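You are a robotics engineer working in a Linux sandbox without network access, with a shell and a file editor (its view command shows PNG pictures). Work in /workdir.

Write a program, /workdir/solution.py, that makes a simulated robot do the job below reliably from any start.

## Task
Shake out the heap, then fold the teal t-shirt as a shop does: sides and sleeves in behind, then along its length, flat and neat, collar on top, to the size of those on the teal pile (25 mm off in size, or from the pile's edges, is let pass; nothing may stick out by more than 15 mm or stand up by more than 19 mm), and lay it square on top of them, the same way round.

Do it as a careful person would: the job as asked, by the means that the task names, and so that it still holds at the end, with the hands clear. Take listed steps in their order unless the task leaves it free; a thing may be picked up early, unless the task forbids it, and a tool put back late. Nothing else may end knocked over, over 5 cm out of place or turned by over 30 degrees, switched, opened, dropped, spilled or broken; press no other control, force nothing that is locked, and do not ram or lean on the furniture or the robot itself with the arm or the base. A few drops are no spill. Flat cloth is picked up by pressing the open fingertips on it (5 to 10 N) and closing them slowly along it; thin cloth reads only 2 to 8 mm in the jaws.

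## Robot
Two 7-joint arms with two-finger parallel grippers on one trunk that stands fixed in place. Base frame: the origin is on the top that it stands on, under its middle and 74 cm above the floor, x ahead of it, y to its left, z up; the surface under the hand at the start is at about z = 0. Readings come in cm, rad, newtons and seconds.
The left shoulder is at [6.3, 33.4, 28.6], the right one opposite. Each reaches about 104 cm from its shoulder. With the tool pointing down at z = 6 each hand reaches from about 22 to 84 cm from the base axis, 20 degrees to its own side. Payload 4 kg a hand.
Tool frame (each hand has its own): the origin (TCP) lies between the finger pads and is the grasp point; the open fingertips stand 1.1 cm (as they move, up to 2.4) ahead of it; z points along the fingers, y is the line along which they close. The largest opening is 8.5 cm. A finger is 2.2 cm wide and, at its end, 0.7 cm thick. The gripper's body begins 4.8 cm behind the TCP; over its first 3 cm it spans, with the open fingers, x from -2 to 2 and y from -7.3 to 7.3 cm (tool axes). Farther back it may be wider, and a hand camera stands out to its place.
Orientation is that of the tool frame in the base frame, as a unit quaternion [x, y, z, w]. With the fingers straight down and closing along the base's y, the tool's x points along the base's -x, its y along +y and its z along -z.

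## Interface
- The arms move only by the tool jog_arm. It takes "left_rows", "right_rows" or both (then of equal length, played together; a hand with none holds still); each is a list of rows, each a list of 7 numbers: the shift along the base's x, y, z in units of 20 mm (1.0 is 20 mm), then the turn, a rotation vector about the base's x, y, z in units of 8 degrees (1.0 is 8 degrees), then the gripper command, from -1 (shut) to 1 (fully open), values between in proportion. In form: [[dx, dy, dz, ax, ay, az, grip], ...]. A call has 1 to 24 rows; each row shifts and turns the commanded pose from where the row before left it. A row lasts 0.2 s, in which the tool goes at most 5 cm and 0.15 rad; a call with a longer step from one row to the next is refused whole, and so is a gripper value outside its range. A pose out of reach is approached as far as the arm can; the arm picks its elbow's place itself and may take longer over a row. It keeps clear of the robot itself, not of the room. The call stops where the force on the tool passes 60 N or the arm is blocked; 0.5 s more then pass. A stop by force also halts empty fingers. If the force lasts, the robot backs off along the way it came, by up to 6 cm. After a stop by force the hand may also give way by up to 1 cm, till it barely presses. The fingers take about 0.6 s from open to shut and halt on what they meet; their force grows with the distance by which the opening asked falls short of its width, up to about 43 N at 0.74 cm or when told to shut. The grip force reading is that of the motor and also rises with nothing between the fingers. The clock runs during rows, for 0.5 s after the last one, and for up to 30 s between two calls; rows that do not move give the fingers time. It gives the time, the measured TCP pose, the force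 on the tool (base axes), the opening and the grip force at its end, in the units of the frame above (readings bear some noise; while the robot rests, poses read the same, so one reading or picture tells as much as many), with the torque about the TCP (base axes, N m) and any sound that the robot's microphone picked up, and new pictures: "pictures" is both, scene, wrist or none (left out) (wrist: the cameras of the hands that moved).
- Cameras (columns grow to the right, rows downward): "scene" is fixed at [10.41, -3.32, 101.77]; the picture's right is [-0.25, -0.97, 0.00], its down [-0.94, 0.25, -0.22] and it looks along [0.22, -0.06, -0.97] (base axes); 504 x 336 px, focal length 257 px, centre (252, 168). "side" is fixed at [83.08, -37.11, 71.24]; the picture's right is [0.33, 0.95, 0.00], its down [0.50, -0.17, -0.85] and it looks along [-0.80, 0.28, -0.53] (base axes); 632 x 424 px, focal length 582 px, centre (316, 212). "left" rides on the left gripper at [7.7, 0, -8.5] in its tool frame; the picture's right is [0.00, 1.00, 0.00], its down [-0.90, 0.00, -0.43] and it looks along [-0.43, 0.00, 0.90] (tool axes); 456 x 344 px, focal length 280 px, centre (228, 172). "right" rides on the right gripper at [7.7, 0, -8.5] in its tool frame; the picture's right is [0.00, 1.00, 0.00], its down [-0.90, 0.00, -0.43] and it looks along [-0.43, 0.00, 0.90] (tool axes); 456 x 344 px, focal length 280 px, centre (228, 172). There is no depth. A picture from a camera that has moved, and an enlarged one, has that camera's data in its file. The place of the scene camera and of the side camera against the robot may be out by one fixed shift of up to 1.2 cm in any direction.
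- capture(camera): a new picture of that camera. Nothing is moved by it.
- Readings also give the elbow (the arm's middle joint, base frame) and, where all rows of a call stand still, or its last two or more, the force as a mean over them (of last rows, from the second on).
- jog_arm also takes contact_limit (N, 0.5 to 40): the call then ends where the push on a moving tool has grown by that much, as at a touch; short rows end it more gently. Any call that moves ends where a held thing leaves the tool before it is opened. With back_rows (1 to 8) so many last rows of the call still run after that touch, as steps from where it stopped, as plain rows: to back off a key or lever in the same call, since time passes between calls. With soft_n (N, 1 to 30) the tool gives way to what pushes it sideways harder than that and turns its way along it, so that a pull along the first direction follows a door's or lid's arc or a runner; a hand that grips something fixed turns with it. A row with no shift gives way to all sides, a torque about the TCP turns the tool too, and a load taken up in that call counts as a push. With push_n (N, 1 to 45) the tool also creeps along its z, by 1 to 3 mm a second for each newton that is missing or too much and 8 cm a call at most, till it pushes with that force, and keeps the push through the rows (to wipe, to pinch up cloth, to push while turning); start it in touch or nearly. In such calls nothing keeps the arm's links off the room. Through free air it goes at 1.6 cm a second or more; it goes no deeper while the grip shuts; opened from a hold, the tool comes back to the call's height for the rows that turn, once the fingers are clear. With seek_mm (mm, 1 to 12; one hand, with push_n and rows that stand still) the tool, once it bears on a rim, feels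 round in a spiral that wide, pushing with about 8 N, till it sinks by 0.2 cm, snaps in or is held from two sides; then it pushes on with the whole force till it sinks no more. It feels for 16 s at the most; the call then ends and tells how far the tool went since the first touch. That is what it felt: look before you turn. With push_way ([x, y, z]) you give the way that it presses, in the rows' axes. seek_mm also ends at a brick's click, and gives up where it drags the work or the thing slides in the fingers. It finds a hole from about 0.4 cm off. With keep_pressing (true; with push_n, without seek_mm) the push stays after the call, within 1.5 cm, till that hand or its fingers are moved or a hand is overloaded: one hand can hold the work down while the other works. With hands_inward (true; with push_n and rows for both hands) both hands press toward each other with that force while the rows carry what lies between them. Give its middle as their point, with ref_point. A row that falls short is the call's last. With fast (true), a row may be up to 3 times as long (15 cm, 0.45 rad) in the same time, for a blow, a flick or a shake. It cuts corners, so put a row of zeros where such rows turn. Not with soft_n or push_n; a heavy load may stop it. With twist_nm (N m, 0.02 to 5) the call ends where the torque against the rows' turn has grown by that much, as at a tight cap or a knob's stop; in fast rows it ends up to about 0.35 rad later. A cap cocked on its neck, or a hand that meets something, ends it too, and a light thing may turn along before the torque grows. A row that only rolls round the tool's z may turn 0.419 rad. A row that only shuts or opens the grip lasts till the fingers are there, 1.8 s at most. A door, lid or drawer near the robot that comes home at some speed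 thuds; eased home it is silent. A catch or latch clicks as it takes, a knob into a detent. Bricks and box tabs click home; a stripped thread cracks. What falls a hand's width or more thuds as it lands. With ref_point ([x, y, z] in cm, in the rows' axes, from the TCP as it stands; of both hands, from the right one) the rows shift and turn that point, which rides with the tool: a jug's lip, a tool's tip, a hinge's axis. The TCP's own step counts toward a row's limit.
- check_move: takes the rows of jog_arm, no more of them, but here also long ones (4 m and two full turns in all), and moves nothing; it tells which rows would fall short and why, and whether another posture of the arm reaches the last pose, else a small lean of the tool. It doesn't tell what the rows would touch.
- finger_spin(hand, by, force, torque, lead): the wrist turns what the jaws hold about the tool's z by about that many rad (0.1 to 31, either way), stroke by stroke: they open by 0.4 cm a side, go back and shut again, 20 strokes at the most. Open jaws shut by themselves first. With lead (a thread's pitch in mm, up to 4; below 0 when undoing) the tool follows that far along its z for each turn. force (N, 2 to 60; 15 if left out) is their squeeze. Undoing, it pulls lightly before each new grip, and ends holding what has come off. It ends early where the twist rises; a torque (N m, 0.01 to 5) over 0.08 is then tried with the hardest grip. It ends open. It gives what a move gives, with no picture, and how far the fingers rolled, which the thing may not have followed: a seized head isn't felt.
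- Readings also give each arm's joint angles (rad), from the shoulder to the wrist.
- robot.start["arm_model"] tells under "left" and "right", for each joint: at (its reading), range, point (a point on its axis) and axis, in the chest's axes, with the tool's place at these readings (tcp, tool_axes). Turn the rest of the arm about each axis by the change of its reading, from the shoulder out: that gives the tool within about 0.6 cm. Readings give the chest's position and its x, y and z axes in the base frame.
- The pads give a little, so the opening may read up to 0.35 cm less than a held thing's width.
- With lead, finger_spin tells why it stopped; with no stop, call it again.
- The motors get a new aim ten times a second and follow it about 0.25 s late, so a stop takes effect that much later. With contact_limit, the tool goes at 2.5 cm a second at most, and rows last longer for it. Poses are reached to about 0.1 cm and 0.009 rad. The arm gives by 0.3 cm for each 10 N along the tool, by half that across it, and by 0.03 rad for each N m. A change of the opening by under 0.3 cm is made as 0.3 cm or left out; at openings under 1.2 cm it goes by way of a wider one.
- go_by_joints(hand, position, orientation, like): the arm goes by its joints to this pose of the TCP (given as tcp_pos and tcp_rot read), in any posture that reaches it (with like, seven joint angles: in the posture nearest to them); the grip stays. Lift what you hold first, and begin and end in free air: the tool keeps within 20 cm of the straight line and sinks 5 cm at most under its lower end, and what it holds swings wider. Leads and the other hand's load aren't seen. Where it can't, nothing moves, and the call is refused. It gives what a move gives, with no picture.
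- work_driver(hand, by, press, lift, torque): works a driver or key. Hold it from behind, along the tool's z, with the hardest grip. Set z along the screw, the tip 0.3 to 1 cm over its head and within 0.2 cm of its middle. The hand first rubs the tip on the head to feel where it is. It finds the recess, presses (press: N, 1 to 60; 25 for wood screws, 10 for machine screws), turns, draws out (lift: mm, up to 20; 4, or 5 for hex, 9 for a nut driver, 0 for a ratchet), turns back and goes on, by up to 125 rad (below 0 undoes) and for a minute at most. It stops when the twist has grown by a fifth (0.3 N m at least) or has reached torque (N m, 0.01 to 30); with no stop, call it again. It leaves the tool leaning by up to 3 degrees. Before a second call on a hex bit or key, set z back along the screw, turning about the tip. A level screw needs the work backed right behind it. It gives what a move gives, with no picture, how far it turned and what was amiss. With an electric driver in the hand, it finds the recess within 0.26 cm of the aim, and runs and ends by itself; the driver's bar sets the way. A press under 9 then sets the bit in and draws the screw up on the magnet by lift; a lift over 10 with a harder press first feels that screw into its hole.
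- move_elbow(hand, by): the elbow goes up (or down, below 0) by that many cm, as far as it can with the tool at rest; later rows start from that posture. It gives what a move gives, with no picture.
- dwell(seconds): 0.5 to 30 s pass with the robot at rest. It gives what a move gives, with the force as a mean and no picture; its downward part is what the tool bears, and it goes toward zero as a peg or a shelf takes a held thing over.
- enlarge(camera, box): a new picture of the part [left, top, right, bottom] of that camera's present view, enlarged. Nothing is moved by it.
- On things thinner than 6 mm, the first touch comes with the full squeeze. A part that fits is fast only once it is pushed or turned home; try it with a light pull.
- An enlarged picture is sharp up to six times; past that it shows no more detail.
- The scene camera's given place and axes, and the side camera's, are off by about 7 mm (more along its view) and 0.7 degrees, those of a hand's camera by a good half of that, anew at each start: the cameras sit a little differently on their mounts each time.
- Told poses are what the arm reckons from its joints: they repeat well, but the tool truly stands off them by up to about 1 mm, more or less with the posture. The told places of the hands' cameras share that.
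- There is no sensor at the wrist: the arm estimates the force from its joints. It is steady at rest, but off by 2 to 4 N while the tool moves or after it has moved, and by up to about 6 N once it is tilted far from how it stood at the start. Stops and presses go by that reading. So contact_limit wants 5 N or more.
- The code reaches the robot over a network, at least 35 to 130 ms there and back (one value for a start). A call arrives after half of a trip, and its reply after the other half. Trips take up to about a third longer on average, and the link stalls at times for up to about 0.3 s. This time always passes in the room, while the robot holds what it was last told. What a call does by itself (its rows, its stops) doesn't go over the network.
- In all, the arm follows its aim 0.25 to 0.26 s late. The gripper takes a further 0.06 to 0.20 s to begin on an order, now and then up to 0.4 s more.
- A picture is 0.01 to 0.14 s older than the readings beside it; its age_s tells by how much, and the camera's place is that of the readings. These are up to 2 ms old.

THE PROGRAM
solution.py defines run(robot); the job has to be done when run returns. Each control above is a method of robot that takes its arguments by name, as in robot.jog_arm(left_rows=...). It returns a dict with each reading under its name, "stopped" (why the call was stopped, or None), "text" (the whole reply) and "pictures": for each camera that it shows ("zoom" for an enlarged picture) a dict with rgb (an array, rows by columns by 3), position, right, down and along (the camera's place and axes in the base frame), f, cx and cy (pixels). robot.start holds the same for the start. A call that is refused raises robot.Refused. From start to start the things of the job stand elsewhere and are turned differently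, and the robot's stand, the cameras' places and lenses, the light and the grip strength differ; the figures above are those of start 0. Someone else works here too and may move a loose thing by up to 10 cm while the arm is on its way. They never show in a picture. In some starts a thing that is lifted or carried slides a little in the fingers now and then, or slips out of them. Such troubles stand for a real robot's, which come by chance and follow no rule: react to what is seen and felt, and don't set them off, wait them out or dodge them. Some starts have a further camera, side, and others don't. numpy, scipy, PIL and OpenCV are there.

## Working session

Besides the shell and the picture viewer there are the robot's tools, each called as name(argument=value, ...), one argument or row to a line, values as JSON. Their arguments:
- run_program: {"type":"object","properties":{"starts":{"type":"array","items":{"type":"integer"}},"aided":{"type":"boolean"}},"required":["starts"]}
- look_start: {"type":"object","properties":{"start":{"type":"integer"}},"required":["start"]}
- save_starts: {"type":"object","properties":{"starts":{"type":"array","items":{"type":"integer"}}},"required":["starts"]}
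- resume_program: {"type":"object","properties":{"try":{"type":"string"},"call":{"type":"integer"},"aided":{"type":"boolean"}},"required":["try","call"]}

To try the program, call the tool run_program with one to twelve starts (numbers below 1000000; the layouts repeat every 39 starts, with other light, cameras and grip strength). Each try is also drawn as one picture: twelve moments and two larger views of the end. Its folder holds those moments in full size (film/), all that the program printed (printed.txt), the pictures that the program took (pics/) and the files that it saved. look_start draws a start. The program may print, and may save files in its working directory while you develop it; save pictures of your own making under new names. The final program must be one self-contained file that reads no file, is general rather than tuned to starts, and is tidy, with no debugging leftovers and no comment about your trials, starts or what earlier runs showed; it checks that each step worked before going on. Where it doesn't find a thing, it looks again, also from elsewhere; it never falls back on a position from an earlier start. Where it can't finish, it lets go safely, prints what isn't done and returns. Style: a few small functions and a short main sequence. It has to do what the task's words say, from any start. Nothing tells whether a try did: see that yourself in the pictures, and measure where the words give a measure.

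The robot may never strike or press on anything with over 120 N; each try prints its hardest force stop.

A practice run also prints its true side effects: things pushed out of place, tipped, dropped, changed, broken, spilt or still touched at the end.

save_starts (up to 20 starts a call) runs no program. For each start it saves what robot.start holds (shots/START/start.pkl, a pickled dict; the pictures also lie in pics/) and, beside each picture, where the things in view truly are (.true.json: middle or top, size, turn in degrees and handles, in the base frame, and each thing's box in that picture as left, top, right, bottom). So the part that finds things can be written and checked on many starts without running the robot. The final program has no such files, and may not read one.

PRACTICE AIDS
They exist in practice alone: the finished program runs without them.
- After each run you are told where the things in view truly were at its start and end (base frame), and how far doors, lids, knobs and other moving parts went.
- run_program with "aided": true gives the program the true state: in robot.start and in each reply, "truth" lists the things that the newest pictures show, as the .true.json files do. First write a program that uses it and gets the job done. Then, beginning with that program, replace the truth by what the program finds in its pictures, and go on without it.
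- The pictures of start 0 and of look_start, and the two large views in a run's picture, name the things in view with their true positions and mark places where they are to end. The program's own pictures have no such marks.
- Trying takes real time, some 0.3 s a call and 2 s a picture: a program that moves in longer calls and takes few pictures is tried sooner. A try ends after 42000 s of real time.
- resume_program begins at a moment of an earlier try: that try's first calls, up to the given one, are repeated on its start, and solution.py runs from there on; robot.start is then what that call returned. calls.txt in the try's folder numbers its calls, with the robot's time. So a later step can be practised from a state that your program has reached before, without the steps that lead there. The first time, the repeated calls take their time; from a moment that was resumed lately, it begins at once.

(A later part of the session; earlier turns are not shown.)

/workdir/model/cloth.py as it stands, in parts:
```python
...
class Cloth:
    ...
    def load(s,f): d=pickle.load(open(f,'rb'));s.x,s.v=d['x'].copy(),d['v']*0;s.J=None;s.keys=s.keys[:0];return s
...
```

```bash
cd /workdir && cat src/main.py && cat src/dev.py src/plan.py && head -c 1500 src/ident.py
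```

```text
# ---------------------------------------------------------------- looking round

def find_pile(arms):
    """The pile's rectangle, the height of its top and the table's far end."""
    for x, y in ((38, 26), (46, 8), (34, 44), (50, 26)):
        try:
            middle = box_round(Plan(arms.look("left", [x, y, 70], [x - 2, y, 0]), 3.0).keep_pile()).middle
            break
        except Trouble:
            continue
    else:
        raise Trouble("no pile of folded shirts is in sight")
    top = arms.feel_height("left", middle)
    pic = arms.look("left", at_height(middle, 58) + [2, 0, 0], middle - [6, 0, 0])
    pile = box_round(Plan(pic, top - 0.7).keep_pile())
    pile.top, pile.far = top, table_end(Plan(pic, 0.0), 0, (pile.middle[1] - 45, pile.middle[1] - 20))
    pile.hem_y = pile.middle[1] - 23 - np.clip(pile.middle[1] - 37, 0, 2)
    return pile


def see_shirt(pic, pile, z=0.5):
    plan = Plan(pic, z)
    pile_seen = SimpleNamespace(**vars(pile))
    pile_seen.middle = pile.middle + (pile.middle - at_height(plan.eye)) * 0.5 * pile.top / (plan.eye[2] - pile.top)
    return plan.keep(~plan.inside(pile_seen, 1.5))


def overview(arms, pile):
    y = pile.hem_y - 33
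    arms.move({"left": ([42, pile.middle[1] + 6, 38], -50, 1), "right": ([44, min(y, -25), 38], 0, -1)})
    plan = see_shirt(arms.look("right", [39, y, 73], [37, y, 0], grip=-1), pile)
    arms.go("right", [46, -40, 36], -20)
    return plan


def find_tip(arms, pile, middle):
    """A place just inside the end of cloth that sticks out farthest from the heap, and the way that it points."""
    eye = np.array([max(middle[0], 34), middle[1], 55])
    plan = see_shirt(arms.look("right", eye, at_height(middle) - [3, 0, 0], at_height(eye) - [6, -33, 0]), pile, 1.0)
    middle, rim = plan.xyz[plan.cloth].mean(0), plan.rim()
    reach = np.linalg.norm(rim - middle, axis=1)
    tip = rim[np.linalg.norm(rim - rim[reach.argmax()], axis=1) < 1.5].mean(0)
    out = unit(tip - middle)
    return tip - 2.8 * out, bearing(out)


def facing(hand, p, heading):
    """Of heading and its opposite, the one that puts the camera on the side away from the arm's base."""
    outward = bearing(np.subtract(p, [6, 33 * SIDE[hand], 0]))
    return outward + (heading - outward + 90) % 180 - 90


def find_collar(plan, shoulders=((3.5, -13), (3.5, 13)), near=None):
    """The middle of the collar's points, the way to the hem and the way to the far side."""
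    origin, heading, score = plan.fit([shoulders[0], *COLLAR, shoulders[1]], range(63, 115, 3), near)
    note("collar", neck=origin + 2.2 * way(heading), heading=heading, score=score, yellow=plan.yellow.sum() * CELL ** 2)
    if score < 0.55:
        raise Trouble("the collar does not lie open")
    return origin, way(heading), way(heading - 90)


# ---------------------------------------------------------------- shaking out

def level_hand(heading):
    return tool(way(heading), -UP)


def lift_heap(arms, pile):
    plan = overview(arms, pile)
    arms.go("left", [58, 40, 27], level_hand(-100))
    p, heading = find_tip(arms, pile, plan.xyz[plan.cloth].mean(0))
    arms.take({"right": (p, facing("right", p, heading))}, inward=-1.5 * way(heading))
    arms.move({"right": (at_height(p, 20),)}, {"right": ([44, -8, 60], 30)}, {"right": ([45, -8, 99], 30)})
    arms.shake(["right"], 1)


def catch_lowest(arms):
    """Take the hanging cloth's lowest tip with the left hand; gives the hanging length."""
    holder, ahead = arms.pos("right"), way(-88)
    for _ in range(3):
        arms.move({"left": ([59, 16, 27], level_hand(-115), 1)})
        first = lowest_ray(arms.picture("left"), holder)
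        arms.move({"left": (sum(first) - 17 * ahead + 1.8 * UP, level_hand(-88))})
        tip = meeting_point([first, lowest_ray(arms.picture("left"), holder)])
        note("tip", first=sum(first), tip=tip)
        if np.linalg.norm(tip - sum(first)) < 14:
            arms.move({"left": (tip - 9 * ahead + 2 * UP,)}, {"left": (tip + 0.5 * ahead + 2 * UP,)}, step=3)
            arms.set_grip(["left"], -1)
            arms.squeeze(["left"])
            if arms.state["left_width"] > 0.1:
                return np.linalg.norm(holder - tip)
            arms.move({"left": (tip - 15 * ahead, level_hand(-88), 1)})
    raise Trouble("the lowest tip was not caught")


def lay_diagonal(arms, pile, length):
    """Shake the shirt between both hands, lay it down toward the robot and free the right hand."""
    x0, left = min(55, pile.far - 10), pile.hem_y - 1
    x1, right = max(22, x0 - 30), left - min(68, length - 7)

    def both(x, z):
        return {"left": ([x, left, z], 70), "right": ([x, right, z], 0)}

    arms.move({"right": ([44, (right - 8) / 2, 80], 10), "left": ([46, left, 42], tool([0.4, -0.8, -1], way(80)))}, both(x0, 54))
    arms.shake(HANDS, 1)
    arms.move(both(x0 - 1, 44), both(x1, 13))
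    arms.set_grip(["right"], 0.2)
    arms.move({"right": ([x1 + 6, right + 4, 30], -10, 1)})
    return see_shirt(arms.look("right", [x0 - 3, right + 26, 54], [x0 - 9, right + 26, 0]), pile)


def along_y(left, right, camera=-90, rise=0.0):
    """Legs for two hands that hold a line of the shirt across the robot."""
    return lambda x, z: {"left": ([x, left, z + rise], camera), "right": ([x, right, z], -90)}


def take_shoulder(arms, pile, plan):
    """With the hem's corner in the left hand, take the shoulder on the same side and lift both."""
    origin, heading, score = plan.fit(SLEEVE, range(90, 181, 3))
    note("diagonal", neck=origin + 2.2 * way(heading), heading=heading, score=score, yellow=plan.yellow.sum() * CELL ** 2)
    if score < 0.55:
        raise Trouble("no sleeve lies open")
    p, left = origin + 8.8 * way(heading) + 21 * way(heading - 90), pile.hem_y - 1
    arms.take({"right": (p, heading - 180)})
    arms.move({"right": (p + [-3, -6, 18], heading - 190), "left": ([33, left, 26], 70)}, along_y(left, left - 54, 70, 1.5)(44, 59))
    return along_y(left, arms.stretch(9), 70, 1.5)


def draw_over_edge(arms, pile, both, x):
    """Shake the shirt by the held line and draw it over the table's far edge, so that it lies flat with that line at x."""
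    arms.move(both(46, 58))
    arms.shake(HANDS, 1)
    arms.move(both(pile.far + 8, 54), both(pile.far + 9, 27), both(pile.far - 11, 20), both(x + 3, 7), both(x, 3.5))
    arms.release(HANDS)
    return overview(arms, pile)


def take_far_line(arms, pile, plan, half, taper=0.0):
    """Pinch the flat shirt at the shoulder, half from its middle, and at the hem, nearer to it by taper, and lift that line."""
    origin, u, far = find_collar(plan, ((4.3, -15), (3.5, 13)))
    side = plan.edge(plan.edge(origin + 30 * u + 5 * far, u) - 8 * u, far)
    half = min(half, pile.far - 4 - max(origin[0], side[0] - HALF_HEM))
    on_line = side - (HALF_HEM + 0.3 - half + 0.9 * taper) * far
    shoulder = origin + (0.42 * half) * u + half * far
    u = unit(on_line - shoulder)
    hem = plan.edge(on_line - 8 * u, u) - 2.5 * u
    note("line", side=side, shoulder=shoulder, hem=hem, length=np.linalg.norm(hem - shoulder))
    if not 50 < np.linalg.norm(hem - shoulder) < 63:
        raise Trouble("the shirt does not lie flat")
    arms.take({"left": (hem, bearing(-u)), "right": (shoulder, bearing(-u))}, {"left": 0.265 if half < 18 else 0.22}, -1.5 * u)
    length, left = (arms.pos("left") - arms.pos("right")) @ u, pile.hem_y - 2.5
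    slack = along_y(left, left - length + 1)
    arms.move(slack((shoulder[0] + hem[0]) / 2 - 6, 20), slack(48, 57))
    return along_y(left, left - length - 2)


# ---------------------------------------------------------------- folding

def sleeve_end(plan, pile, origin, u, far):
    """The place to pinch the far sleeve: just inside its tip, or short of the table's edge."""
    cloth = plan.xyz[plan.cloth]
    cloth = cloth[(cloth[:, 0] < pile.far - 2.5) & ((cloth - origin) @ u < 34)]
    along, out = (cloth - origin) @ u, (cloth - origin) @ far
    tip = along[out > out.max() - 1.5]
    return origin + min(tip.min() + 2.5, tip.mean()) * u + (out.max() - (V.side_in + 0.4 if np.ptp(tip) < 9 else 1.3)) * far


def fold_far_side(arms, pile, plan):
    origin, u, far = find_collar(plan, ((4.3, -15), (3.0, 12)))
    near = [plan.edge(origin + d * u, -far) for d in (9, 59)]
    corner = plan.edge(plan.edge(origin + 40 * u + 14 * far, u) - V.side_end * u, far)
    grips = {"right": sleeve_end(plan, pile, origin, u, far), "left": corner - V.side_in * far}
    note("half", near=[(n - origin) @ far for n in near], grips=[[(p - origin) @ u, (p - origin) @ far] for p in grips.values()])
    heading = bearing(near[1] - near[0]) - 90
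    far = way(heading)
    arms.take({hand: (p, heading - 90) for hand, p in grips.items()}, inward=-0.7 * far, opening=V.side_open)
    beyond = {hand: (p - near[0]) @ far - V.width + 2 * V.taper * ((p - origin) @ u - 6) / 59 for hand, p in grips.items()}

    def both(turn):
        leg = {}
        for hand, p in grips.items():
            r = beyond[hand] - V.short * turn / 180
            shift = (r * np.cos(np.radians(turn)) - beyond[hand]) * far
            z = 3.2 + (V.side_z - 3.2) * turn / 180 + 0.8 * max(r, 4) * np.sin(np.radians(turn))
            leg[hand] = (at_height(p + shift, z), pitched(heading, heading - 90, V.lean * turn / 180))
        return leg

    arms.move(*[both(turn) for turn in range(30, 181, 30)], step=3.5)
    arms.release(HANDS, -V.sweep * far, V.side_let)
    return overview(arms, pile)


def take_corners(arms, plan, middle, u, far_hand, s, level):
    """Pinch both corners of the end that lies from middle along u; gives the middle between the hands and half their span."""
    far, end = way(bearing(u) - 90), plan.edge(middle, u)
    grips, creep = {}, {}
    for hand in HANDS:
        sign = 1 if hand == far_hand else -1
        side = plan.edge(end - 4.5 * u + 6 * sign * far, sign * far)
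        corner = plan.edge(side - 2.5 * sign * far - 3 * u, u) + 2.5 * sign * far
        into = way(bearing(-u) + sign * s.angle)
        grips[hand] = (corner - s.end_in * u - s.side_in * sign * far, pitched(bearing(into), bearing(into) + 90, s.tilt))
        creep[hand] = s.creep * s.open / 2 * into * (1 if s.angle == 0 else -1)
        note("corner", hand=hand, corner=corner)
    arms.move(by_tips({hand: (p + 13 * UP, rot) for hand, (p, rot) in grips.items()}, ROLL))
    arms.take(grips, dict.fromkeys(HANDS, s.least), -0.5 * u, s.open, level=level, creep=creep)
    tips = [at_height(arms.pos(hand) + arms.rot(hand).apply([0, 0, 2.4])) for hand in HANDS]
    return np.mean(tips, 0), np.linalg.norm(np.subtract(*tips)) / 2


def abreast(middle, heading, half, pitch=0, about=PITCH):
    """A leg for two hands whose fingertips stand side by side across heading, with the fingers pitched toward it."""
    return by_tips({hand: (middle + SIDE[hand] * half * way(heading + 90), pitched(heading, heading + 90, pitch)) for hand in HANDS}, about)


def fold_length(arms, pile, plan):
    """Take the strip's hem, draw the strip up to the pile and lay the hem on the shoulders."""
    origin, u, far = find_collar(plan)
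    sides = {d: [plan.edge(origin + d * u + 6 * far * (s > 0), s * far) for s in (1, -1)] for d in (8, 14, 22, 54, 62)}
    note("strip", widths=[np.linalg.norm(a - b) for a, b in sides.values()], mids=[((a + b) / 2 - origin) @ far for a, b in sides.values()])
    low, s = np.mean(sides[62], 0), V.hem
    middle, half = take_corners(arms, plan, low, unit(low - np.mean(sides[8], 0)), "right", s, 0.6)
    x, y = min(42, pile.far - 17), min(pile.middle[1] - 52, -22)

    def both(middle, z, heading=-90, pitch=0):
        return by_tips({hand: (at_height(middle, z) - SIDE[hand] * (half + 0.3) * way(heading + 90),
                               pitched(heading, heading + 90, max(pitch, -10) if hand == "left" else pitch)) for hand in HANDS})

    arms.move(both([x, middle[1] + 4], 12.5), both([x + 1, y + 46], 29.5, pitch=-15))
    arms.move(both([x, y + 35], 27.5, -93), both([x - 1, y + 26], 23.5, -95), both([x - 1, y + 18], 18.5, -95), step=3.5)
    origin = find_collar(see_shirt(arms.picture("right"), pile, 0.2), ((3.0, -12), (3.0, 12)), np.array([x - 3, y - 2, 0]))[0]
    u = unit([x + 2.5, y + 46, 0] - origin)
    last = origin + (V.hem_at + s.bite + 0.4 * (V.hem_z - 1.8)) * u
    arms.move(both(last + 4 * u, 9.5, bearing(-u), -8), both(last, V.hem_z, bearing(-u), -V.hem_lean), step=3)
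    arms.set_grip(HANDS, grip_for(V.hem_let))
    arms.move(*[both(last - V.hem_sweep * u, V.hem_z + z, bearing(-u), -V.hem_lean) for z in (0, 5)], step=2.5)
    arms.move({"right": ([46, -48, 24], 0, 1), "left": ([38, y + 16, 24], 0, 1)})
    return look_at_packet(arms, pile, origin + 18 * u, bearing(u))


def look_at_packet(arms, pile, middle, heading):
    """The folded shirt's rectangle on the table; its heading, near the given one, runs from the collar to the fold."""
    plan = see_shirt(arms.look("left", at_height(middle, 50) + [2, 0, 0], middle - [4, 0, 0]), pile, 1.3)
    box = box_round(plan)
    if way(box.heading) @ way(heading) < 0:
        box.heading = bearing(-way(box.heading))
    note("packet", box=box)
    box.plan = plan
    return box


def lay_on_pile(arms, pile, box):
    """Lift the folded shirt by the corners of its fold, turn its front to the robot and lay it on the pile, collar first."""
    s, u, e = V.fold, way(box.heading), way(pile.heading)
    arms.move({"left": (at_height(box.middle + 17 * u, 24) + [12, 0, 0], 0, 1)})
    middle, half = take_corners(arms, box.plan, box.middle, u, "left", s, 1.1)
    peek("foldgrip", ("left",))
    hang, turn = box.length + 2.5 - s.bite, box.heading - 180
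    high = pile.top + hang + 4.5
    start, last = pile.middle - V.start * e, pile.middle + (box.length / 2 + 2 - s.bite) * e

    def both(p, z, heading=pile.heading, pitch=-V.put_lean):
        return abreast(at_height(p, z), heading, half + V.taut, pitch, PITCH if z < 20 else None)

    lifted = middle - 12 * u
    carry = [both(lifted + (start - lifted) * [share ** 2, share, 0], high, turn + (pile.heading - turn) * turned, -V.put_lean * share ** 2)
             for share, turned in ((0, 0.25), (0.25, 0.5), (0.5, 0.75), (0.75, 1), (0.95, 1), (1, 1))]
    arms.move(both(middle - 1 * u, 12, turn, 0), both(middle - 7 * u, 26, turn, 0), step=3)
    arms.move(*carry, step=V.carry)
    peek("over", ("scene",))
    arms.move(*[both(start + ahead * e, pile.top + hang - down) for ahead, down in ((2, 0), (7.5, 6.5), (15.5, 13.5))],
              both(last - 9 * e, pile.top + 11.5), both(last - 3 * e, pile.top + V.put_z + 3), both(last, pile.top + V.put_z), step=2.8)
    peek("put", ("left",))
    arms.set_grip(HANDS, grip_for(V.put_open))
    arms.move(*[both(last + V.put_sweep * e, pile.top + V.put_z + z) for z in (0, 6)], both(last - 4 * e, 24), step=2.5)


def pat_down(arms, pile, gap=1.2):
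    """Pat the folds along both sides and the far end with the open fingertips."""
    e, n, z = way(pile.heading), way(pile.heading + 90), pile.top + tip_ahead(8.5) + gap
    legs = []
    spots = [(x, 11.7, 90) for x in (-7.5, -3.3, 7.5, 11.7)] + [(16.3, 9, 0)]
    for x, half, camera in spots:
        def both(h):
            return {hand: (at_height(pile.middle + x * e + SIDE[hand] * half * n, z + h), pile.heading + camera, 1) for hand in HANDS}
        if not legs:
            arms.move(both(14))
        legs += [both(6), both(0), both(0), both(6)]
    arms.move(*legs, step=3)
    arms.move(both(16))


def do_job(robot):
    arms = Arms(robot)
    arms.go("right", [45, -50, 45], 0)
    arms.go("left", [44, 12, 48], -20)
    pile = find_pile(arms)
    note("pile", pile=pile)
    lift_heap(arms, pile)
    length = catch_lowest(arms)
    note("caught", length=length)
    plan = lay_diagonal(arms, pile, length)
    near = np.clip(pile.far - 52, 15, 22)
    plan = draw_over_edge(arms, pile, take_shoulder(arms, pile, plan), near)
    if plan.yellow.sum() * CELL ** 2 < 20:
        plan = draw_over_edge(arms, pile, take_far_line(arms, pile, plan, 20.2), near)
    plan = draw_over_edge(arms, pile, take_far_line(arms, pile, plan, V.half, V.taper), near)
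    plan = fold_far_side(arms, pile, plan)
    box = fold_length(arms, pile, plan)
    lay_on_pile(arms, pile, box)
    inspect(arms, pile, "end")
    pat_down(arms, pile)
    inspect(arms, pile, "pat")


# ================================================================ development only
import sys, time, pickle
V = SimpleNamespace()
def L(*a):
    with open("log.txt", "a") as f: print(*a, file=f)
def fmt(x):
    if isinstance(x, SimpleNamespace): return "{" + " ".join(f"{k}={fmt(v)}" for k, v in vars(x).items()) + "}"
    try: return str(np.round(np.asarray(x, float), 2 if np.ndim(x) == 0 else 1).tolist())
    except Exception: return str(x)
def note(tag, **k):
    L("##", tag, " ".join(f"{a}={fmt(b)}" for a, b in k.items()))
    if tag == "pile":
        L("## true", [(t["centre"], t["yaw"]) for t in SPY.piles or []])
class Spy:
    def __init__(s, robot):
        s.r = robot; s.start = robot.start; s.Refused = robot.Refused; s.n = 0; s.t0 = time.time(); s.truth = None; s.piles = None; s.tag = None; s.last = robot.start
    def __getattr__(s, name):
        def call(**k):
            fr, st = sys._getframe(1), []
            while fr and fr.f_code.co_name not in ("run", "do_job"):
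                st.append(fr.f_code.co_name); fr = fr.f_back
            st = [x for x in st[::-1] if x not in ("jog", "picture")]
            r = getattr(s.r, name)(**k); s.n += 1
            T = r.get("truth") or []
            for t in T:
                if t["name"] == "teal t-shirt": s.truth = t
            P = [t for t in T if t["name"].startswith("folded")]
            if P: s.piles = P
            if name in ("capture", "enlarge"):
                tag = (s.tag or "-".join(st[:2])) + "_" + k["camera"]
                pic = r["pictures"]["zoom" if name == "enlarge" else k["camera"]]
                t = s.truth
                L(f"{s.n} PIC {tag}", *([t["own_corners"], "neck", t["neck"], "open", t["lies_open"], "top", t["top_z"], "box", t["corners"]] if t else []))
            else:
                s.last = r
                L(f"{s.n} {'/'.join(st)} t={r['t']} real={time.time()-s.t0:.0f}", *[f"| {r[h+'_tcp_pos']} F{r[h+'_force']} w{r[h+'_width']}/{r[h+'_grasp_force']}" for h in HANDS], "STOP " + r["stopped"] if r.get("stopped") else "")
            return r
        return call
def peek(tag, cams=("scene", "side")):
    SPY.tag = tag
    for c in cams:
        try: SPY.capture(camera=c)
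        except SPY.Refused: pass
    SPY.tag = None
def inspect(arms, pile, tag):
    m = pile.middle
    arms.move({"right": ([42, -25, 35], 10, 1), "left": ([42, m[1] + 4, 35], 0, 1)})
    for i, dx in enumerate((-4, 8)):
        SPY.tag = f"{tag}{i}"; arms.look("left", [m[0] + dx, m[1], 50], [m[0] - 6 + dx / 3, m[1], 0])
    if tag == "end": return
    arms.move({"right": ([m[0] + 2, m[1] - 44, 26], tool([0, 0.5, -1], [0, -1, 0]))})
    SPY.tag = tag + "low"; arms.look("right", [m[0] + 2, m[1] - 46, 11], [m[0], m[1], 2], [0, 0, -1]); SPY.tag = None
    arms.move({"right": ([42, -25, 35], -20, 1)})
def run(robot):
    global SPY
    SPY = Spy(robot); sid = ident(robot)
    vars(V).update(DEFAULT); vars(V).update(PLAN.get(sid, {})); L("start", sid, vars(V))
    try: (globals().get("test_job") or do_job)(SPY)
    except Trouble as e:
        L("TROUBLE", e); print("trouble", e); peek("trouble")
def spec(**k):
    s = SimpleNamespace(**{**dict(angle=0, open=5.0, end_in=2.5, side_in=2.5, tilt=8, creep=1, least=0.2), **k})
    vars(s).setdefault("bite", s.end_in + s.open / 2)
    return s
H4, H6, H7 = spec(open=4.0, end_in=1.2, side_in=2.0), spec(open=5.0, end_in=0.6, side_in=2.3), spec(open=4.6, end_in=1.3, side_in=2.2)
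F3, F5, F6 = spec(open=6.0, end_in=1.0, side_in=3.3, least=0.45), spec(open=7.0, end_in=1.5, side_in=3.3, least=0.45), spec(open=6.0, end_in=1.5, side_in=4.2, least=0.45)
F7, F8 = spec(open=7.5, end_in=1.25, side_in=4.2, least=0.45), spec(open=7.0, end_in=0.5, side_in=2.8, least=0.45)
DEFAULT = dict(side_open=5.0, side_in=2.2, side_z=4.5, short=4.1, sweep=4.5, side_let=2.7, lean=25, half=13.7, taper=2.0, width=26.6, side_end=2.6,
               hem=H4, hem_at=2.3, hem_z=2.5, hem_lean=25, hem_sweep=5.0, hem_let=4.0,
               fold=F3, taut=0.2, start=17.0, carry=3.5, put_lean=25, put_z=2.0, put_open=4.5, put_sweep=5.0)
PLAN = {0: dict(hem=H6, fold=F3, start=16.0), 19: dict(hem=H6, fold=F5, taper=1.3), 21: dict(hem=H7, fold=F6, start=15.0), 12: dict(hem=H4, fold=F7, put_sweep=6.0),
        2: dict(hem=H7, fold=F8, taper=1.3, start=18.5), 7: dict(hem=H4, fold=F5, taper=2.7, put_sweep=6.0), 25: dict(hem=H6, fold=F6, taper=1.3, carry=2.5), 8: dict(hem=H7, fold=F3, taper=2.7, taut=-0.5),
        6: dict(hem=H4, fold=F8, taut=0.7), 13: dict(hem=H6, fold=F7, taper=1.3, start=15.0, put_sweep=6.0), 23: dict(hem=H7, fold=F5, carry=4.5, put_sweep=6.0), 30: dict(hem=H4, fold=F3, taper=2.0, start=18.5)}
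TAB = {0: [45.85, 3.22, 42.8, -45.82], 1: [43.41, 15.15, 43.07, -16.12], 2: [36.86, 39.98, 37.59, 1.73], 3: [43.07, 33.29, 36.89, -7.21], 4: [43.82, 13.88, 49.22, -23.18], 5: [49.42, 37.08, 45.38, -7.46], 6: [42.96, 43.7, 45.31, -8.19], 7: [41.95, 18.85, 43.34, -15.34], 8: [45.74, 4.85, 39.75, -23.18], 9: [54.08, 5.15, 47.2, -26.95], 10: [54.32, 1.07, 42.46, -49.26], 11: [45.81, -3.98, 42.53, -46.04], 12: [43.65, 14.51, 43.44, -15.19], 13: [54.33, -2.36, 51.03, -52.29], 14: [45.88, -2.32, 44.43, -46.37], 15: [39.38, 23.8, 37.31, -4.86], 16: [40.93, 20.89, 48.79, -24.1], 17: [42.51, 17.5, 48.9, -23.66], 18: [53.99, 5.89, 41.99, -40.49], 19: [44.72, 43.97, 37.62, -0.09], 20: [36.62, 8.64, 39.6, -23.52], 21: [45.56, -6.23, 48.21, -48.0], 22: [45.79, -4.6, 42.93, -54.49], 23: [54.35, 0.28, 45.16, -43.51], 24: [44.61, 11.06, 36.22, -28.39], 25: [45.74, 4.62, 47.58, -39.05], 26: [40.21, 36.51, 37.62, -1.16], 27: [45.91, -2.25, 38.53, -49.43], 28: [53.94, 6.87, 36.43, -28.15], 29: [45.34, 7.81, 45.01, -30.49], 30: [44.05, 13.21, 41.05, -20.75], 31: [54.22, 4.1, 36.91, -27.52], 32: [42.21, 18.1, 41.51, -19.69], 33: [42.32, 17.95, 48.9, -23.71], 34: [45.65, 5.14, 48.44, -45.26], 35: [44.32, 12.06, 52.16, -40.94], 36: [45.34, 7.88, 33.53, -31.49], 37: [43.29, 15.58, 43.01, -16.27], 38: [45.95, 0.2, 40.59, -43.33]}
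def ident(robot):
    s = robot.start; v = np.array(s["left_tcp_pos"][:2] + s["right_tcp_pos"][:2])
    return min(TAB, key=lambda i: np.linalg.norm(v - TAB[i]))
```

```bash
cd /workdir && mkdir -p old/src18 && cp src/{core,arms,main,dev,plan,ident}.py old/src18/ && ls runs | tail -5 && ls runs/018* | head -30 && for d in runs/018*/*19* ; do echo $d; done
```

```text
018_start25
018_start30
018_start6
018_start7
018_start8
runs/018_start0:
calls.txt
film
film.png
log.txt
pics
printed.txt
solution.py

runs/018_start12:
calls.txt
film
film.png
log.txt
pics
printed.txt
solution.py

runs/018_start13:
calls.txt
film
film.png
log.txt
pics
printed.txt
solution.py

runs/018_start19:
calls.txt
film
runs/018*/*19*
```

```bash
cd /workdir && ls tools && cat tools/fake.py && cat tools/hm.py && cat tools/stereo.py && cat tools/endnum.py
```

```text
build.sh
common.py
endnum.py
fake.py
faketruth.py
foldaim.py
grips.py
hang.py
hm.py
k0.py
lg.py
nth.py
pics.py
pk.py
pknum.py
rp.py
sheet.py
sheet2.py
stereo.py
t1.py
t2.py
"""kinematic dry run with schematic pictures: checks that code runs, poses have margin and arms keep apart"""
import sys,pickle,numpy as np,os,json,glob,cv2
sys.path.insert(0,'/workdir/tools'); from common import project
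from scipy.spatial.transform import Rotation as Rot
os.makedirs('/tmp/dry',exist_ok=True)
src=open('/workdir/solution.py').read()
LIM = np.array([3.05, 2.19, 3.05, 2.53, 3.05, 2.04, 3.05])
def layout(sid):
    T={'p':dict(centre={8:[50,37],25:[42.4,35]}.get(sid),yaw=88)}
    for f in glob.glob(f'/workdir/shots/{sid}/pics/*.true.json'):
        for t in json.load(open(f))['things']:
            if t['name']=='teal t-shirt': T['s']=t
            elif t['name'].startswith('folded') and t['centre'][2]>2: T['p']=t
    return T
def balls(h,p,R):
    q=G['posture'](h,p,R); s=G['SIDE'][h]; M=R.as_matrix(); p=np.array(p); S=np.array([6,33*s,28.57]); az=-s*q[0]
    E=S+42.08*np.array([np.sin(q[1])*np.cos(az),np.sin(q[1])*np.sin(az),np.cos(q[1])]); W=p-30.95*M[:,2]
    o=[(a+(b-a)*t,r) for a,b,r in ((S*[1,1,0],S,4.6),(S,E,5.5),(E,W,4.8),(W,p-8*M[:,2],4.6)) for t in np.linspace(0,1,10)]
    o+=[(p+M@[7.7,0,-9.5],3),(p,1.5),(p+M@[0,4.5,-6],2.5),(p+M@[0,-4.5,-6],2.5)]
    return np.array([x[0] for x in o]),np.array([x[1] for x in o])
def stack():
    fr,st=sys._getframe(1),[]
    while fr: st.append(fr.f_code.co_name); fr=fr.f_back
    return st
TOP=[(2,-9.7),(0,-7.7),(1.7,-4.5),(2.2,0),(1.7,4.5),(0,7.7),(2,9.7)]
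HALF=[(6.8,20.8),(17.3,36),(29.8,29.6),(28.4,24.3),(67.5,22.7)]
MIR=lambda l:[(u,-v) for u,v in l[::-1]]
STAGES=('lay_diagonal','draw_over_edge','fold_far_side','fold_length','lay_on_pile')
class R:
    dry=1
    class Refused(Exception): pass
    def __init__(s,sid):
        s.start=pickle.load(open(f'/workdir/shots/{sid}/start.pkl','rb')); s.s=dict(s.start); s.t=0; s.bad={}; T=layout(sid)
        s.p=np.array(T['p']['centre'][:2]); s.yaw=T['p']['yaw']-90; s.far=57+5*np.ceil((s.p[0]-37.5)/5)
        s.heap=np.array(T['s']['centre'][:2]); s.tip=np.array(T['s']['own_corners'][2][:2]); s.rel={}; s.stage='heap'; s.drags=0; s.O=None
    def out(s): s.s=dict(s.s,t=round(s.t,1)); return s.s
    def flag(s,k,v,info):
        st=[x for x in stack() if x not in('flag','chk','jog_arm','call','jog','move','go_by_joints')]; i=max(i for i,x in enumerate(st) if x in('do_job','test_job')); k=('/'.join(st[:i][::-1][:3]),k)
        if k not in s.bad or v<s.bad[k][0]: s.bad[k]=(round(float(v),2),info)
    def chk(s):
        B={}
        for h in ('left','right'):
            p,R=s.s[h+'_tcp_pos'],Rot.from_quat(s.s[h+'_tcp_rot']); q=G['posture'](h,p,R); m=min((LIM-abs(q)).min(),q[3]-0.3); s.s[h+'_joint angles']=q.tolist()
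            if s.t>7 and not m>0.03: s.flag('lim '+h,m if m==m else -9,(np.round(p).tolist(),np.round(q,1).tolist()))
            if s.t>7 and q[1]<-0.25 and s.s[h+'_width']==0.4 and 'overview' not in stack(): s.flag('q2 '+h,q[1],np.round(p).tolist())
            B[h]=balls(h,p,R); c,r=B[h]; g=(np.hypot(c[:,0],c[:,1])-r-np.where(c[:,2]<8,7,3)).min()
            if s.t>7 and g<3: s.flag('pole '+h,g,np.round(p).tolist())
            g=(np.linalg.norm(c[30:,None]-c[:10],axis=2)-r[30:,None]-r[:10]).min()
            if g<3: s.flag('base '+h,g,np.round(p).tolist())
            g=(c[30:41,2]-r[30:41]).min()
            if g<1: s.flag('table '+h,g,np.round(p).tolist())
        g=(np.linalg.norm(B['left'][0][:,None]-B['right'][0],axis=2)-B['left'][1][:,None]-B['right'][1]); ij=np.unravel_index(g.argmin(),g.shape); g=g.min()
        if g<3 and s.t>7: s.flag('arms',g,[np.round(s.s[h+'_tcp_pos']).tolist() for h in B]+[int(i) for i in ij])
    def go_by_joints(s,hand,position,orientation,like=None):
        s.s=dict(s.s); s.s[hand+'_tcp_pos']=position; s.s[hand+'_tcp_rot']=orientation; s.t+=4; s.chk(); return s.out()
    def jog_arm(s,**k):
        s.s=dict(s.s); n=max(len(k.get(h+'_rows') or []) for h in ('left','right')); assert 0<n<=24
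        if 'contact_limit' in k: n=n*5//9
        for i in range(n):
            for h in ('left','right'):
                rows=k.get(h+'_rows')
                if not rows: continue
                r=np.array(rows[i]); f=3 if k.get('fast') else 1
                assert np.linalg.norm(r[:3])*2<=5*f and np.radians(np.linalg.norm(r[3:6])*8)<=0.15*f and -1<=r[6]<=1,r
                s.s[h+'_tcp_pos']=(np.array(s.s[h+'_tcp_pos'])+2*r[:3]).round(3).tolist()
                s.s[h+'_tcp_rot']=(Rot.from_rotvec(np.radians(8*r[3:6]))*Rot.from_quat(s.s[h+'_tcp_rot'])).as_quat().tolist()
                if s.s[h+'_width']<=0.4 and r[6]>-0.9 and 'set_grip' in stack():
                    st=stack(); p=np.array(s.s[h+'_tcp_pos'][:2])
                    for name in STAGES:
                        if name in st: s.stage=name; s.rel[h]=p; s.drags+=(name=='draw_over_edge' and h=='right'); break
                s.s[h+'_width']=max(0.4,(r[6]+1)*4.25); s.s[h+'_grasp_force']=30
            s.chk()
        s.t+=0.5+0.2*n; return s.out()
    def capture(s,camera):
        if camera not in('left','right'): return dict(s.out(),pictures={camera:None})
        R_=Rot.from_quat(s.s[camera+'_tcp_rot']); p=np.array(s.s[camera+'_tcp_pos'])
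        c=dict(position=p+R_.apply([7.7,0,-8.5]),right=R_.apply([0,1,0]),down=R_.apply([-0.9023,0,-0.4311]),along=R_.apply([-0.4311,0,0.9023]),f=280,cx=228,cy=172)
        im=np.full((344,456,3),(70,55,30),np.uint8); way=G['way']; TEAL=(40,125,130); YEL=(220,190,70)
        def poly(P,col):
            P=np.array(P,float); P=np.concatenate([a+(b-a)*np.linspace(0,1,20)[:,None] for a,b in zip(P,np.roll(P,-1,0))]); P=P[(P-c['position'])@c['along']>2]
            if len(P)>2: cv2.fillPoly(im,[np.int32(np.clip(project(c,P),-4000,4000)*8-4)],col,shift=3)
        def shirt(O,h,out,z,up=0):
            f=lambda l:[np.minimum(np.r_[O[:2],z]+u*way(h)+v*way(h+90),[s.far+1,99,99]) for u,v in l]
            poly(f(out),TEAL)
            if up: poly(f([(24,-8),(28.5,-8),(28.5,8),(24,8)]),YEL)
        poly([(-10,s.p[1]-97,0),(s.far,s.p[1]-97,0),(s.far,s.p[1]+25,0),(-10,s.p[1]+25,0)],(190,190,180))
        shirt(s.p-18.6*way(s.yaw)[:2],s.yaw,TOP+[(4,14.3),(37.2,14.3),(37.2,-14.3),(4,-14.3)],3.9,1)
        L=np.array(s.s['right_tcp_pos']); st=stack(); rect=lambda l:TOP+[(4,13.5),(l,13.6-l*0.028),(l,-13.6+l*0.028),(4,-13.5)]
        if 'catch_lowest' in st: poly([L,L+[9,0,-40],L+[6,0,-62],L+[4,3,-71],L+[-8,0,-55],L+[-7,0,-30]],TEAL)
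        elif s.stage=='heap':
            a=G['bearing'](s.tip-s.heap); poly([np.r_[s.tip,0]]+[np.r_[s.heap,0]+11*way(a+t) for t in range(30,340,20)],TEAL)
        elif s.stage=='lay_diagonal': shirt(s.rel['right']+[19,9],137,TOP+HALF+MIR(HALF),0.3)
        elif s.stage=='draw_over_edge' and s.drags<3: shirt(s.rel['right']+[19,-8.8],91,TOP+[(6.8,21),(67.5,22.7)]+MIR(HALF),0.3,s.drags==2)
        elif s.stage=='draw_over_edge': s.O=s.rel['right']+[13,-6]; shirt(s.O,90,TOP+[(4,13.5),(67.5,11.8)]+MIR(HALF),0.3)
        elif s.stage=='fold_far_side' and 'overview' in st: shirt(s.O,90,rect(67.5),0.3)
        elif s.stage=='fold_far_side': s.O=L[:2]+[-15.5,-20.5]; shirt(s.O,82,rect(36),0.3)
        elif s.stage=='fold_length': shirt(s.O,82,rect(36.5),1.3)
        else: shirt(s.p-18.3*way(s.yaw)[:2],s.yaw,rect(36.5),6,1)
        return dict(s.out(),pictures={camera:dict(c,rgb=im)})
    def dwell(s,seconds): s.t+=seconds; return s.out()
os.chdir('/tmp/dry')
for sid in map(int,sys.argv[1:]):
    open('log.txt','w'); G={}; exec(src,G); r=R(sid); G['run'](r); print('start',sid,'time',round(r.t),r.stage)
    for k,v in r.bad.items(): print('   ',k,v)
# hm.py out run sids [tag] : height maps of the end state
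import sys,os,re; sys.path.insert(0,os.path.dirname(__file__))
from stereo import *
import rp
out,run,ss=sys.argv[1:4]; tags=(sys.argv[4] if len(sys.argv)>4 else 'end').split(','); ims=[]
for sid in (rp.sids(run) if ss=='all' else ss.split(',')):
    P={t:(load(f),tr) for t,f,tr in rp.pics(run,sid)}
    for tag in tags:
        if tag+'1_left' not in P: continue
        cams=[P[tag+'0_left'][0],P[tag+'1_left'][0]]; m=[cams[0]['position'][0]+4,cams[0]['position'][1]]
        Z,ok,q=heights(cams,m,half=(23,19)); tr=P[tag+'0_left'][1]; on=ok&(Z>4.2)
        print(sid,tag,np.percentile(Z[on],[5,25,50,75,95,99.5]).round(1),tr and tr['top'])
        a=show(Z,ok,4,9); b=np.ascontiguousarray(ortho(cams[1],m[0]-23,m[0]+23,m[1]-19,m[1]+19,0.2,5.5)); k=1.5
        im=cv2.resize(np.hstack([a[:b.shape[0],:b.shape[1]],b[:a.shape[0],:a.shape[1]]]),None,fx=k,fy=k); cv2.putText(im,f"{sid} {tag} top={tr and tr['top']} med={np.median(Z[on]):.1f}",(3,14),0,0.5,(255,255,255),1); ims.append(im)
save(out,tile(ims,3))
import sys,os; sys.path.insert(0,os.path.dirname(__file__))
from common import *
from scipy import ndimage
def teal(rgb):
    r,g,b=cv2.split(cv2.GaussianBlur(rgb.astype(np.float32),(0,0),0.9)+1.5)
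    return ndimage.binary_fill_holes(ndimage.binary_opening((r<0.7*g)&(b>0.72*g)&(b<1.5*g)))
def heights(cams,m,half=(26,22),res=0.2,zs=np.arange(-1,12,0.2),win=5):
    x0,x1,y0,y1=m[0]-half[0],m[0]+half[0],m[1]-half[1],m[1]+half[1]
    G=[]
    for c in cams:
        g=np.log(c['rgb'].astype(np.float32).sum(2)+10); g=cv2.GaussianBlur(g,(0,0),0.7)-cv2.GaussianBlur(g,(0,0),2.5)
        g/=np.sqrt(cv2.GaussianBlur(g*g,(0,0),3))+1e-4
        G.append(dict(c,rgb=g))
    M=[dict(c,rgb=teal(c['rgb']).astype(np.float32)) for c in cams]
    S=[]
    for z in zs:
        o=[ortho(g,x0,x1,y0,y1,res,z) for g in G]
        S.append(np.mean([cv2.GaussianBlur(o[i]*o[j],(0,0),win) for i in range(len(o)) for j in range(i)],0))
    S=ndimage.gaussian_filter1d(np.array(S),1,axis=0); k=S.argmax(0); Z=zs[k]; q=S.max(0)
    Z=ndimage.median_filter(Z,5)
    xs=np.arange(x1,x0,-res); ys=np.arange(y1,y0,-res); X,Y=np.meshgrid(xs,ys,indexing='ij')
    P=np.stack([X,Y,Z],-1); ok=q>0.22
    for mm in M:
        uv=project(mm,P).astype(np.float32)-0.5; ok&=cv2.remap(mm['rgb'],uv[...,0],uv[...,1],cv2.INTER_LINEAR)>0.5
    return Z,ok,q
def show(Z,ok,lo=3,hi=10):
    im=cv2.applyColorMap(np.uint8(np.clip((Z-lo)/(hi-lo),0,1)*255),cv2.COLORMAP_TURBO)[...,::-1].copy(); im[~ok]=0; return im
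if __name__=='__main__':
    import rp
    ims=[]
    for sid,m in ((0,(36.9,24.4)),(13,(48,19)),(23,(51,19))):
        P={t:(load(f),tr) for t,f,tr in rp.pics(8,sid)}
        cams=[P['end0_left'][0],P['end1_left'][0]]; m=[cams[0]['position'][0]+4,cams[0]['position'][1]]
        Z,ok,q=heights(cams,m); print(sid,np.percentile(Z[ok],[5,25,50,75,95,99]).round(1),P['end0_left'][1]['top'],q[ok].mean())
        ims+= [show(Z,ok),ortho(cams[1],m[0]-26,m[0]+26,m[1]-22,m[1]+22,0.2,7)]
    save('/tmp/a.png',cv2.resize(tile(ims,6),None,fx=1.3,fy=1.3))
"""truth in the pile's frame: endnum.py RUN sids|all TAGREGEX"""
import sys,re,numpy as np; sys.path.insert(0,'/workdir/tools')
from rp import pics,sids
run,ss,pat=sys.argv[1:4]
for sid in (sids(run) if ss=='all' else ss.split(',')):
    log=open(f'/workdir/runs/{int(run):03d}_start{sid}/log.txt').read()
    P=eval(re.search(r'## true (.*)',log).group(1)); c,yaw=max(P,key=lambda p:p[0][2]); a=np.radians((yaw+180)%180-90)
    f=lambda p:np.r_[(np.array(p[:2])-c[:2])@np.array([[np.cos(a),-np.sin(a)],[np.sin(a),np.cos(a)]]),p[2]].round(1).tolist()
    for tag,fn,t in pics(run,sid):
        if re.search(pat,tag) and t:
            B=np.array([f(p) for p in t['box']]); s=B[np.argsort(B[:,0])]; near,far=s[:2].mean(0),s[2:].mean(0)
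            w=np.linalg.norm(s[0,:2]-s[1,:2]); 
            print(sid,tag,f"near={near[0]+18.6:+.1f} far={far[0]-18.6:+.1f} y={near[1]:+.1f}/{far[1]:+.1f} width={w:.1f} top={t['top']} neck={f(t['neck'])} hems={[f(p) for p in t['own_corners'][:2]]} sleeves={[f(p) for p in t['own_corners'][2:]]}")
```

```bash
cd /workdir && for s in 19 2; do echo == $s; tail -8 runs/018_start$s/log.txt | cut -c1-330; tail -5 runs/018_start$s/calls.txt | cut -c1-900; cat runs/018_start$s/printed.txt; done
```

```text
== 19
60 draw_over_edge/move t=172.1 real=2535 | [46.03, 13.35, 58.02] F[-1.5, 0.9, -1.2] w0.4/30.2 | [46.04, -46.55, 58.01] F[0.8, -0.4, -0.1] w0.32/29.2 
61 draw_over_edge/shake t=173.9 real=2571 | [45.99, 13.32, 58.05] F[-2.0, -0.3, -1.3] w0.4/30.9 | [45.96, -46.54, 57.95] F[0.6, 0.0, 0.5] w0.32/29.4 
62 draw_over_edge/move t=177.3 real=2627 | [71.5, 13.45, 33.13] F[0.7, -1.1, -0.9] w0.4/30.8 | [71.58, -46.49, 30.9] F[-0.1, -0.1, 1.6] w0.32/29.1 
63 draw_over_edge/move t=179.0 real=2654 | [57.25, 13.51, 25.37] F[-0.7, -0.6, -0.8] w0.4/30.8 | [57.34, -46.53, 23.11] F[1.1, 0.2, 1.0] w0.32/29.0 
## SHORT hand=left want=[15.0, 13.3, 3.5]
TROUBLE the left hand did not get to its place
64 PIC trouble_scene [[63.1, 16.1, -21.9], [57.8, 15.4, 23.6], [61.3, -39.5, 8.4], [65.0, -35.2, -32.6]] neck [62.0, -50.1, 1.3] open 0.19 top 24.6 box [[58.1, -52.7, 8.0], [64.3, -51.9, -6.3], [64.0, 16.2, -12.7], [57.3, 15.6, 24.6]]
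65 PIC trouble_side [[61.3, 16.0, -21.8], [57.8, 15.4, 23.6], [61.3, -39.5, 8.3], [64.8, -35.4, -32.7]] neck [61.9, -50.1, 1.3] open 0.18 top 24.6 box [[57.6, -52.4, 7.8], [64.3, -51.9, -6.3], [63.1, 16.3, -5.9], [57.3, 15.6, 24.6]]
61 173.9 s jog_arm
62 177.3 s jog_arm
63 179.0 s jog_arm
64 179.1 s capture
65 179.2 s capture
trouble the left hand did not get to its place
== 2
88 fold_far_side/take/pinch/move t=229.1 real=2997 | [47.78, 12.7, 2.91] F[1.3, 1.0, -0.2] w5.05/0.1 | [60.43, -35.64, 2.9] F[1.2, -2.3, 1.1] w5.05/0.0 
89 fold_far_side/take/pinch t=232.3 real=3056 | [47.82, 12.56, 2.61] F[-1.2, 0.6, 7.2] w0.27/29.4 | [60.52, -35.65, 2.68] F[1.3, -1.6, 7.0] w0.24/25.3 
## took widths=[27.0, 24.0] forces=[29.4, 25.3]
90 fold_far_side/move t=236.3 real=3133 | [32.7, 12.81, 8.6] F[0.7, -0.3, -0.2] w0.27/28.9 | [28.94, -36.16, 14.24] F[0.1, -0.9, 2.3] w0.19/25.7 
## SHORT hand=left want=[30.7, 12.6, 4.5]
TROUBLE the left hand did not get to its place
91 PIC trouble_scene [[23.8, 14.9, 0.7], [34.4, 14.8, 6.4], [30.0, -38.0, 11.7], [34.9, -38.2, 1.0]] neck [27.9, -51.0, 0.2] open 0.5 top 13.3 box [[16.6, -51.0, 0.6], [41.9, -47.9, 0.9], [37.6, 16.0, 1.4], [14.6, 15.6, 0.4]]
92 PIC trouble_side [[23.8, 14.9, 0.7], [34.4, 14.8, 6.4], [30.0, -38.0, 11.7], [34.9, -38.2, 1.0]] neck [27.9, -51.0, 0.2] open 0.5 top 13.3 box [[16.6, -51.0, 0.6], [41.9, -47.9, 0.9], [37.6, 16.0, 1.4], [14.6, 15.6, 0.4]]
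88 229.1 s jog_arm
89 232.3 s jog_arm
90 236.3 s jog_arm
91 236.3 s capture
92 236.4 s capture
trouble the left hand did not get to its place
```

```bash
cd /workdir && grep -ho "STOP .*" runs/*/log.txt | sed 's/[0-9.]\+/N/g' | cut -c1-200 | sort | uniq -c | sort -rn | head -20; grep -l "did not get" runs/*/log.txt; grep -B3 -h "did not get" runs/01[2-7]*/log.txt | cut -c1-220; python - <<'E'
import pickle
s=pickle.load(open('/workdir/shots/19/start.pkl','rb'))
print(s.keys()); print(s['text'])
E
```

```text
     86 STOP stopped in row N (left hand): the force on the tool changed by as much as was asked; the commanded pose now lies on the row's line, as far along as the tool got
     76 STOP stopped in row N (right hand): the force on the tool changed by as much as was asked; the commanded pose now lies on the row's line, as far along as the tool got
      8 STOP stopped in row N (left hand): the held thing left the tool; the commanded pose is now the measured one
      4 STOP stopped in row N (right hand): the held thing left the tool; the commanded pose is now the measured one
      3 STOP stopped in row N (right hand): the arm was blocked (upper arm on something outside); the commanded pose is now the measured one
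      2 STOP stopped in row N (right hand): the arm was blocked; the commanded pose is now the measured one
      1 STOP stopped in row N (left hand): the arm was blocked; the commanded pose is now the measured one
      1 STOP stopped in row N (left hand): the arm was blocked (hand on the other arm); the commanded pose is now the measured one
      1 STOP stopped in row N (left hand): the arm was blocked (arm near the other arm); the commanded pose is now the measured one
runs/017_start19/log.txt
runs/018_start19/log.txt
runs/018_start2/log.txt
96 fold_length/take_corners/take/pinch/move t=261.3 real=3266 | [15.26, 17.92, 8.85] F[1.7, 0.4, 0.9] w4.05/0.1 | [39.77, 17.19, 9.18] F[-0.2, 0.8, 2.0] w4.01/0.1 
97 fold_length/take_corners/take/pinch/move t=263.4 real=3268 | [14.93, 17.9, 8.29] F[-0.9, 0.2, 0.4] w4.05/0.2 | [39.49, 17.24, 8.03] F[0.4, -0.6, 0.9] w4.01/0.1 
## SHORT hand=left want=[11.8, 17.8, 1.8]
TROUBLE the left hand did not get to its place
dict_keys(['stopped', 'text', 't', 'left_tcp_pos', 'left_tcp_rot', 'left_force', 'left_moment', 'left_width', 'left_grasp_force', 'left_joint angles', 'left_elbow', 'right_tcp_pos', 'right_tcp_rot', 'right_force', 'right_moment', 'right_width', 'right_grasp_force', 'right_joint angles', 'right_elbow', 'chest position', 'chest axes', 'pictures', 'arm_model'])
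t: 0.0
left_tcp_pos: [44.72, 43.97, 28.15]
left_tcp_rot: [0.0, 1.0, 0.001, 0.001]
left_force: [0.0, 0.0, 0.0]
left_moment: [0.0, 0.0, 0.0]
left_width: 8.51
left_grasp_force: 0.2
left_joint angles: [0.431, 0.333, 0.963, 1.676, -0.283, 1.281, -2.553]
left_elbow: [19.31, 27.78, 68.2]
right_tcp_pos: [37.62, -0.09, 27.77]
right_tcp_rot: [0.001, 1.0, 0.0, 0.0]
right_force: [0.0, 0.0, 0.0]
right_moment: [0.0, 0.0, 0.0]
right_width: 8.51
right_grasp_force: 0.1
right_joint angles: [0.801, 0.377, -0.002, 1.484, 0.0, 1.281, 2.337]
right_elbow: [17.21, -22.2, 67.7]
chest position: [-0.0, 0.02, 28.6]
chest axes: [[1.0, -0.0004, 0.0], [0.0004, 1.0, 0.0], [0.0, 0.0, 1.0]]
```

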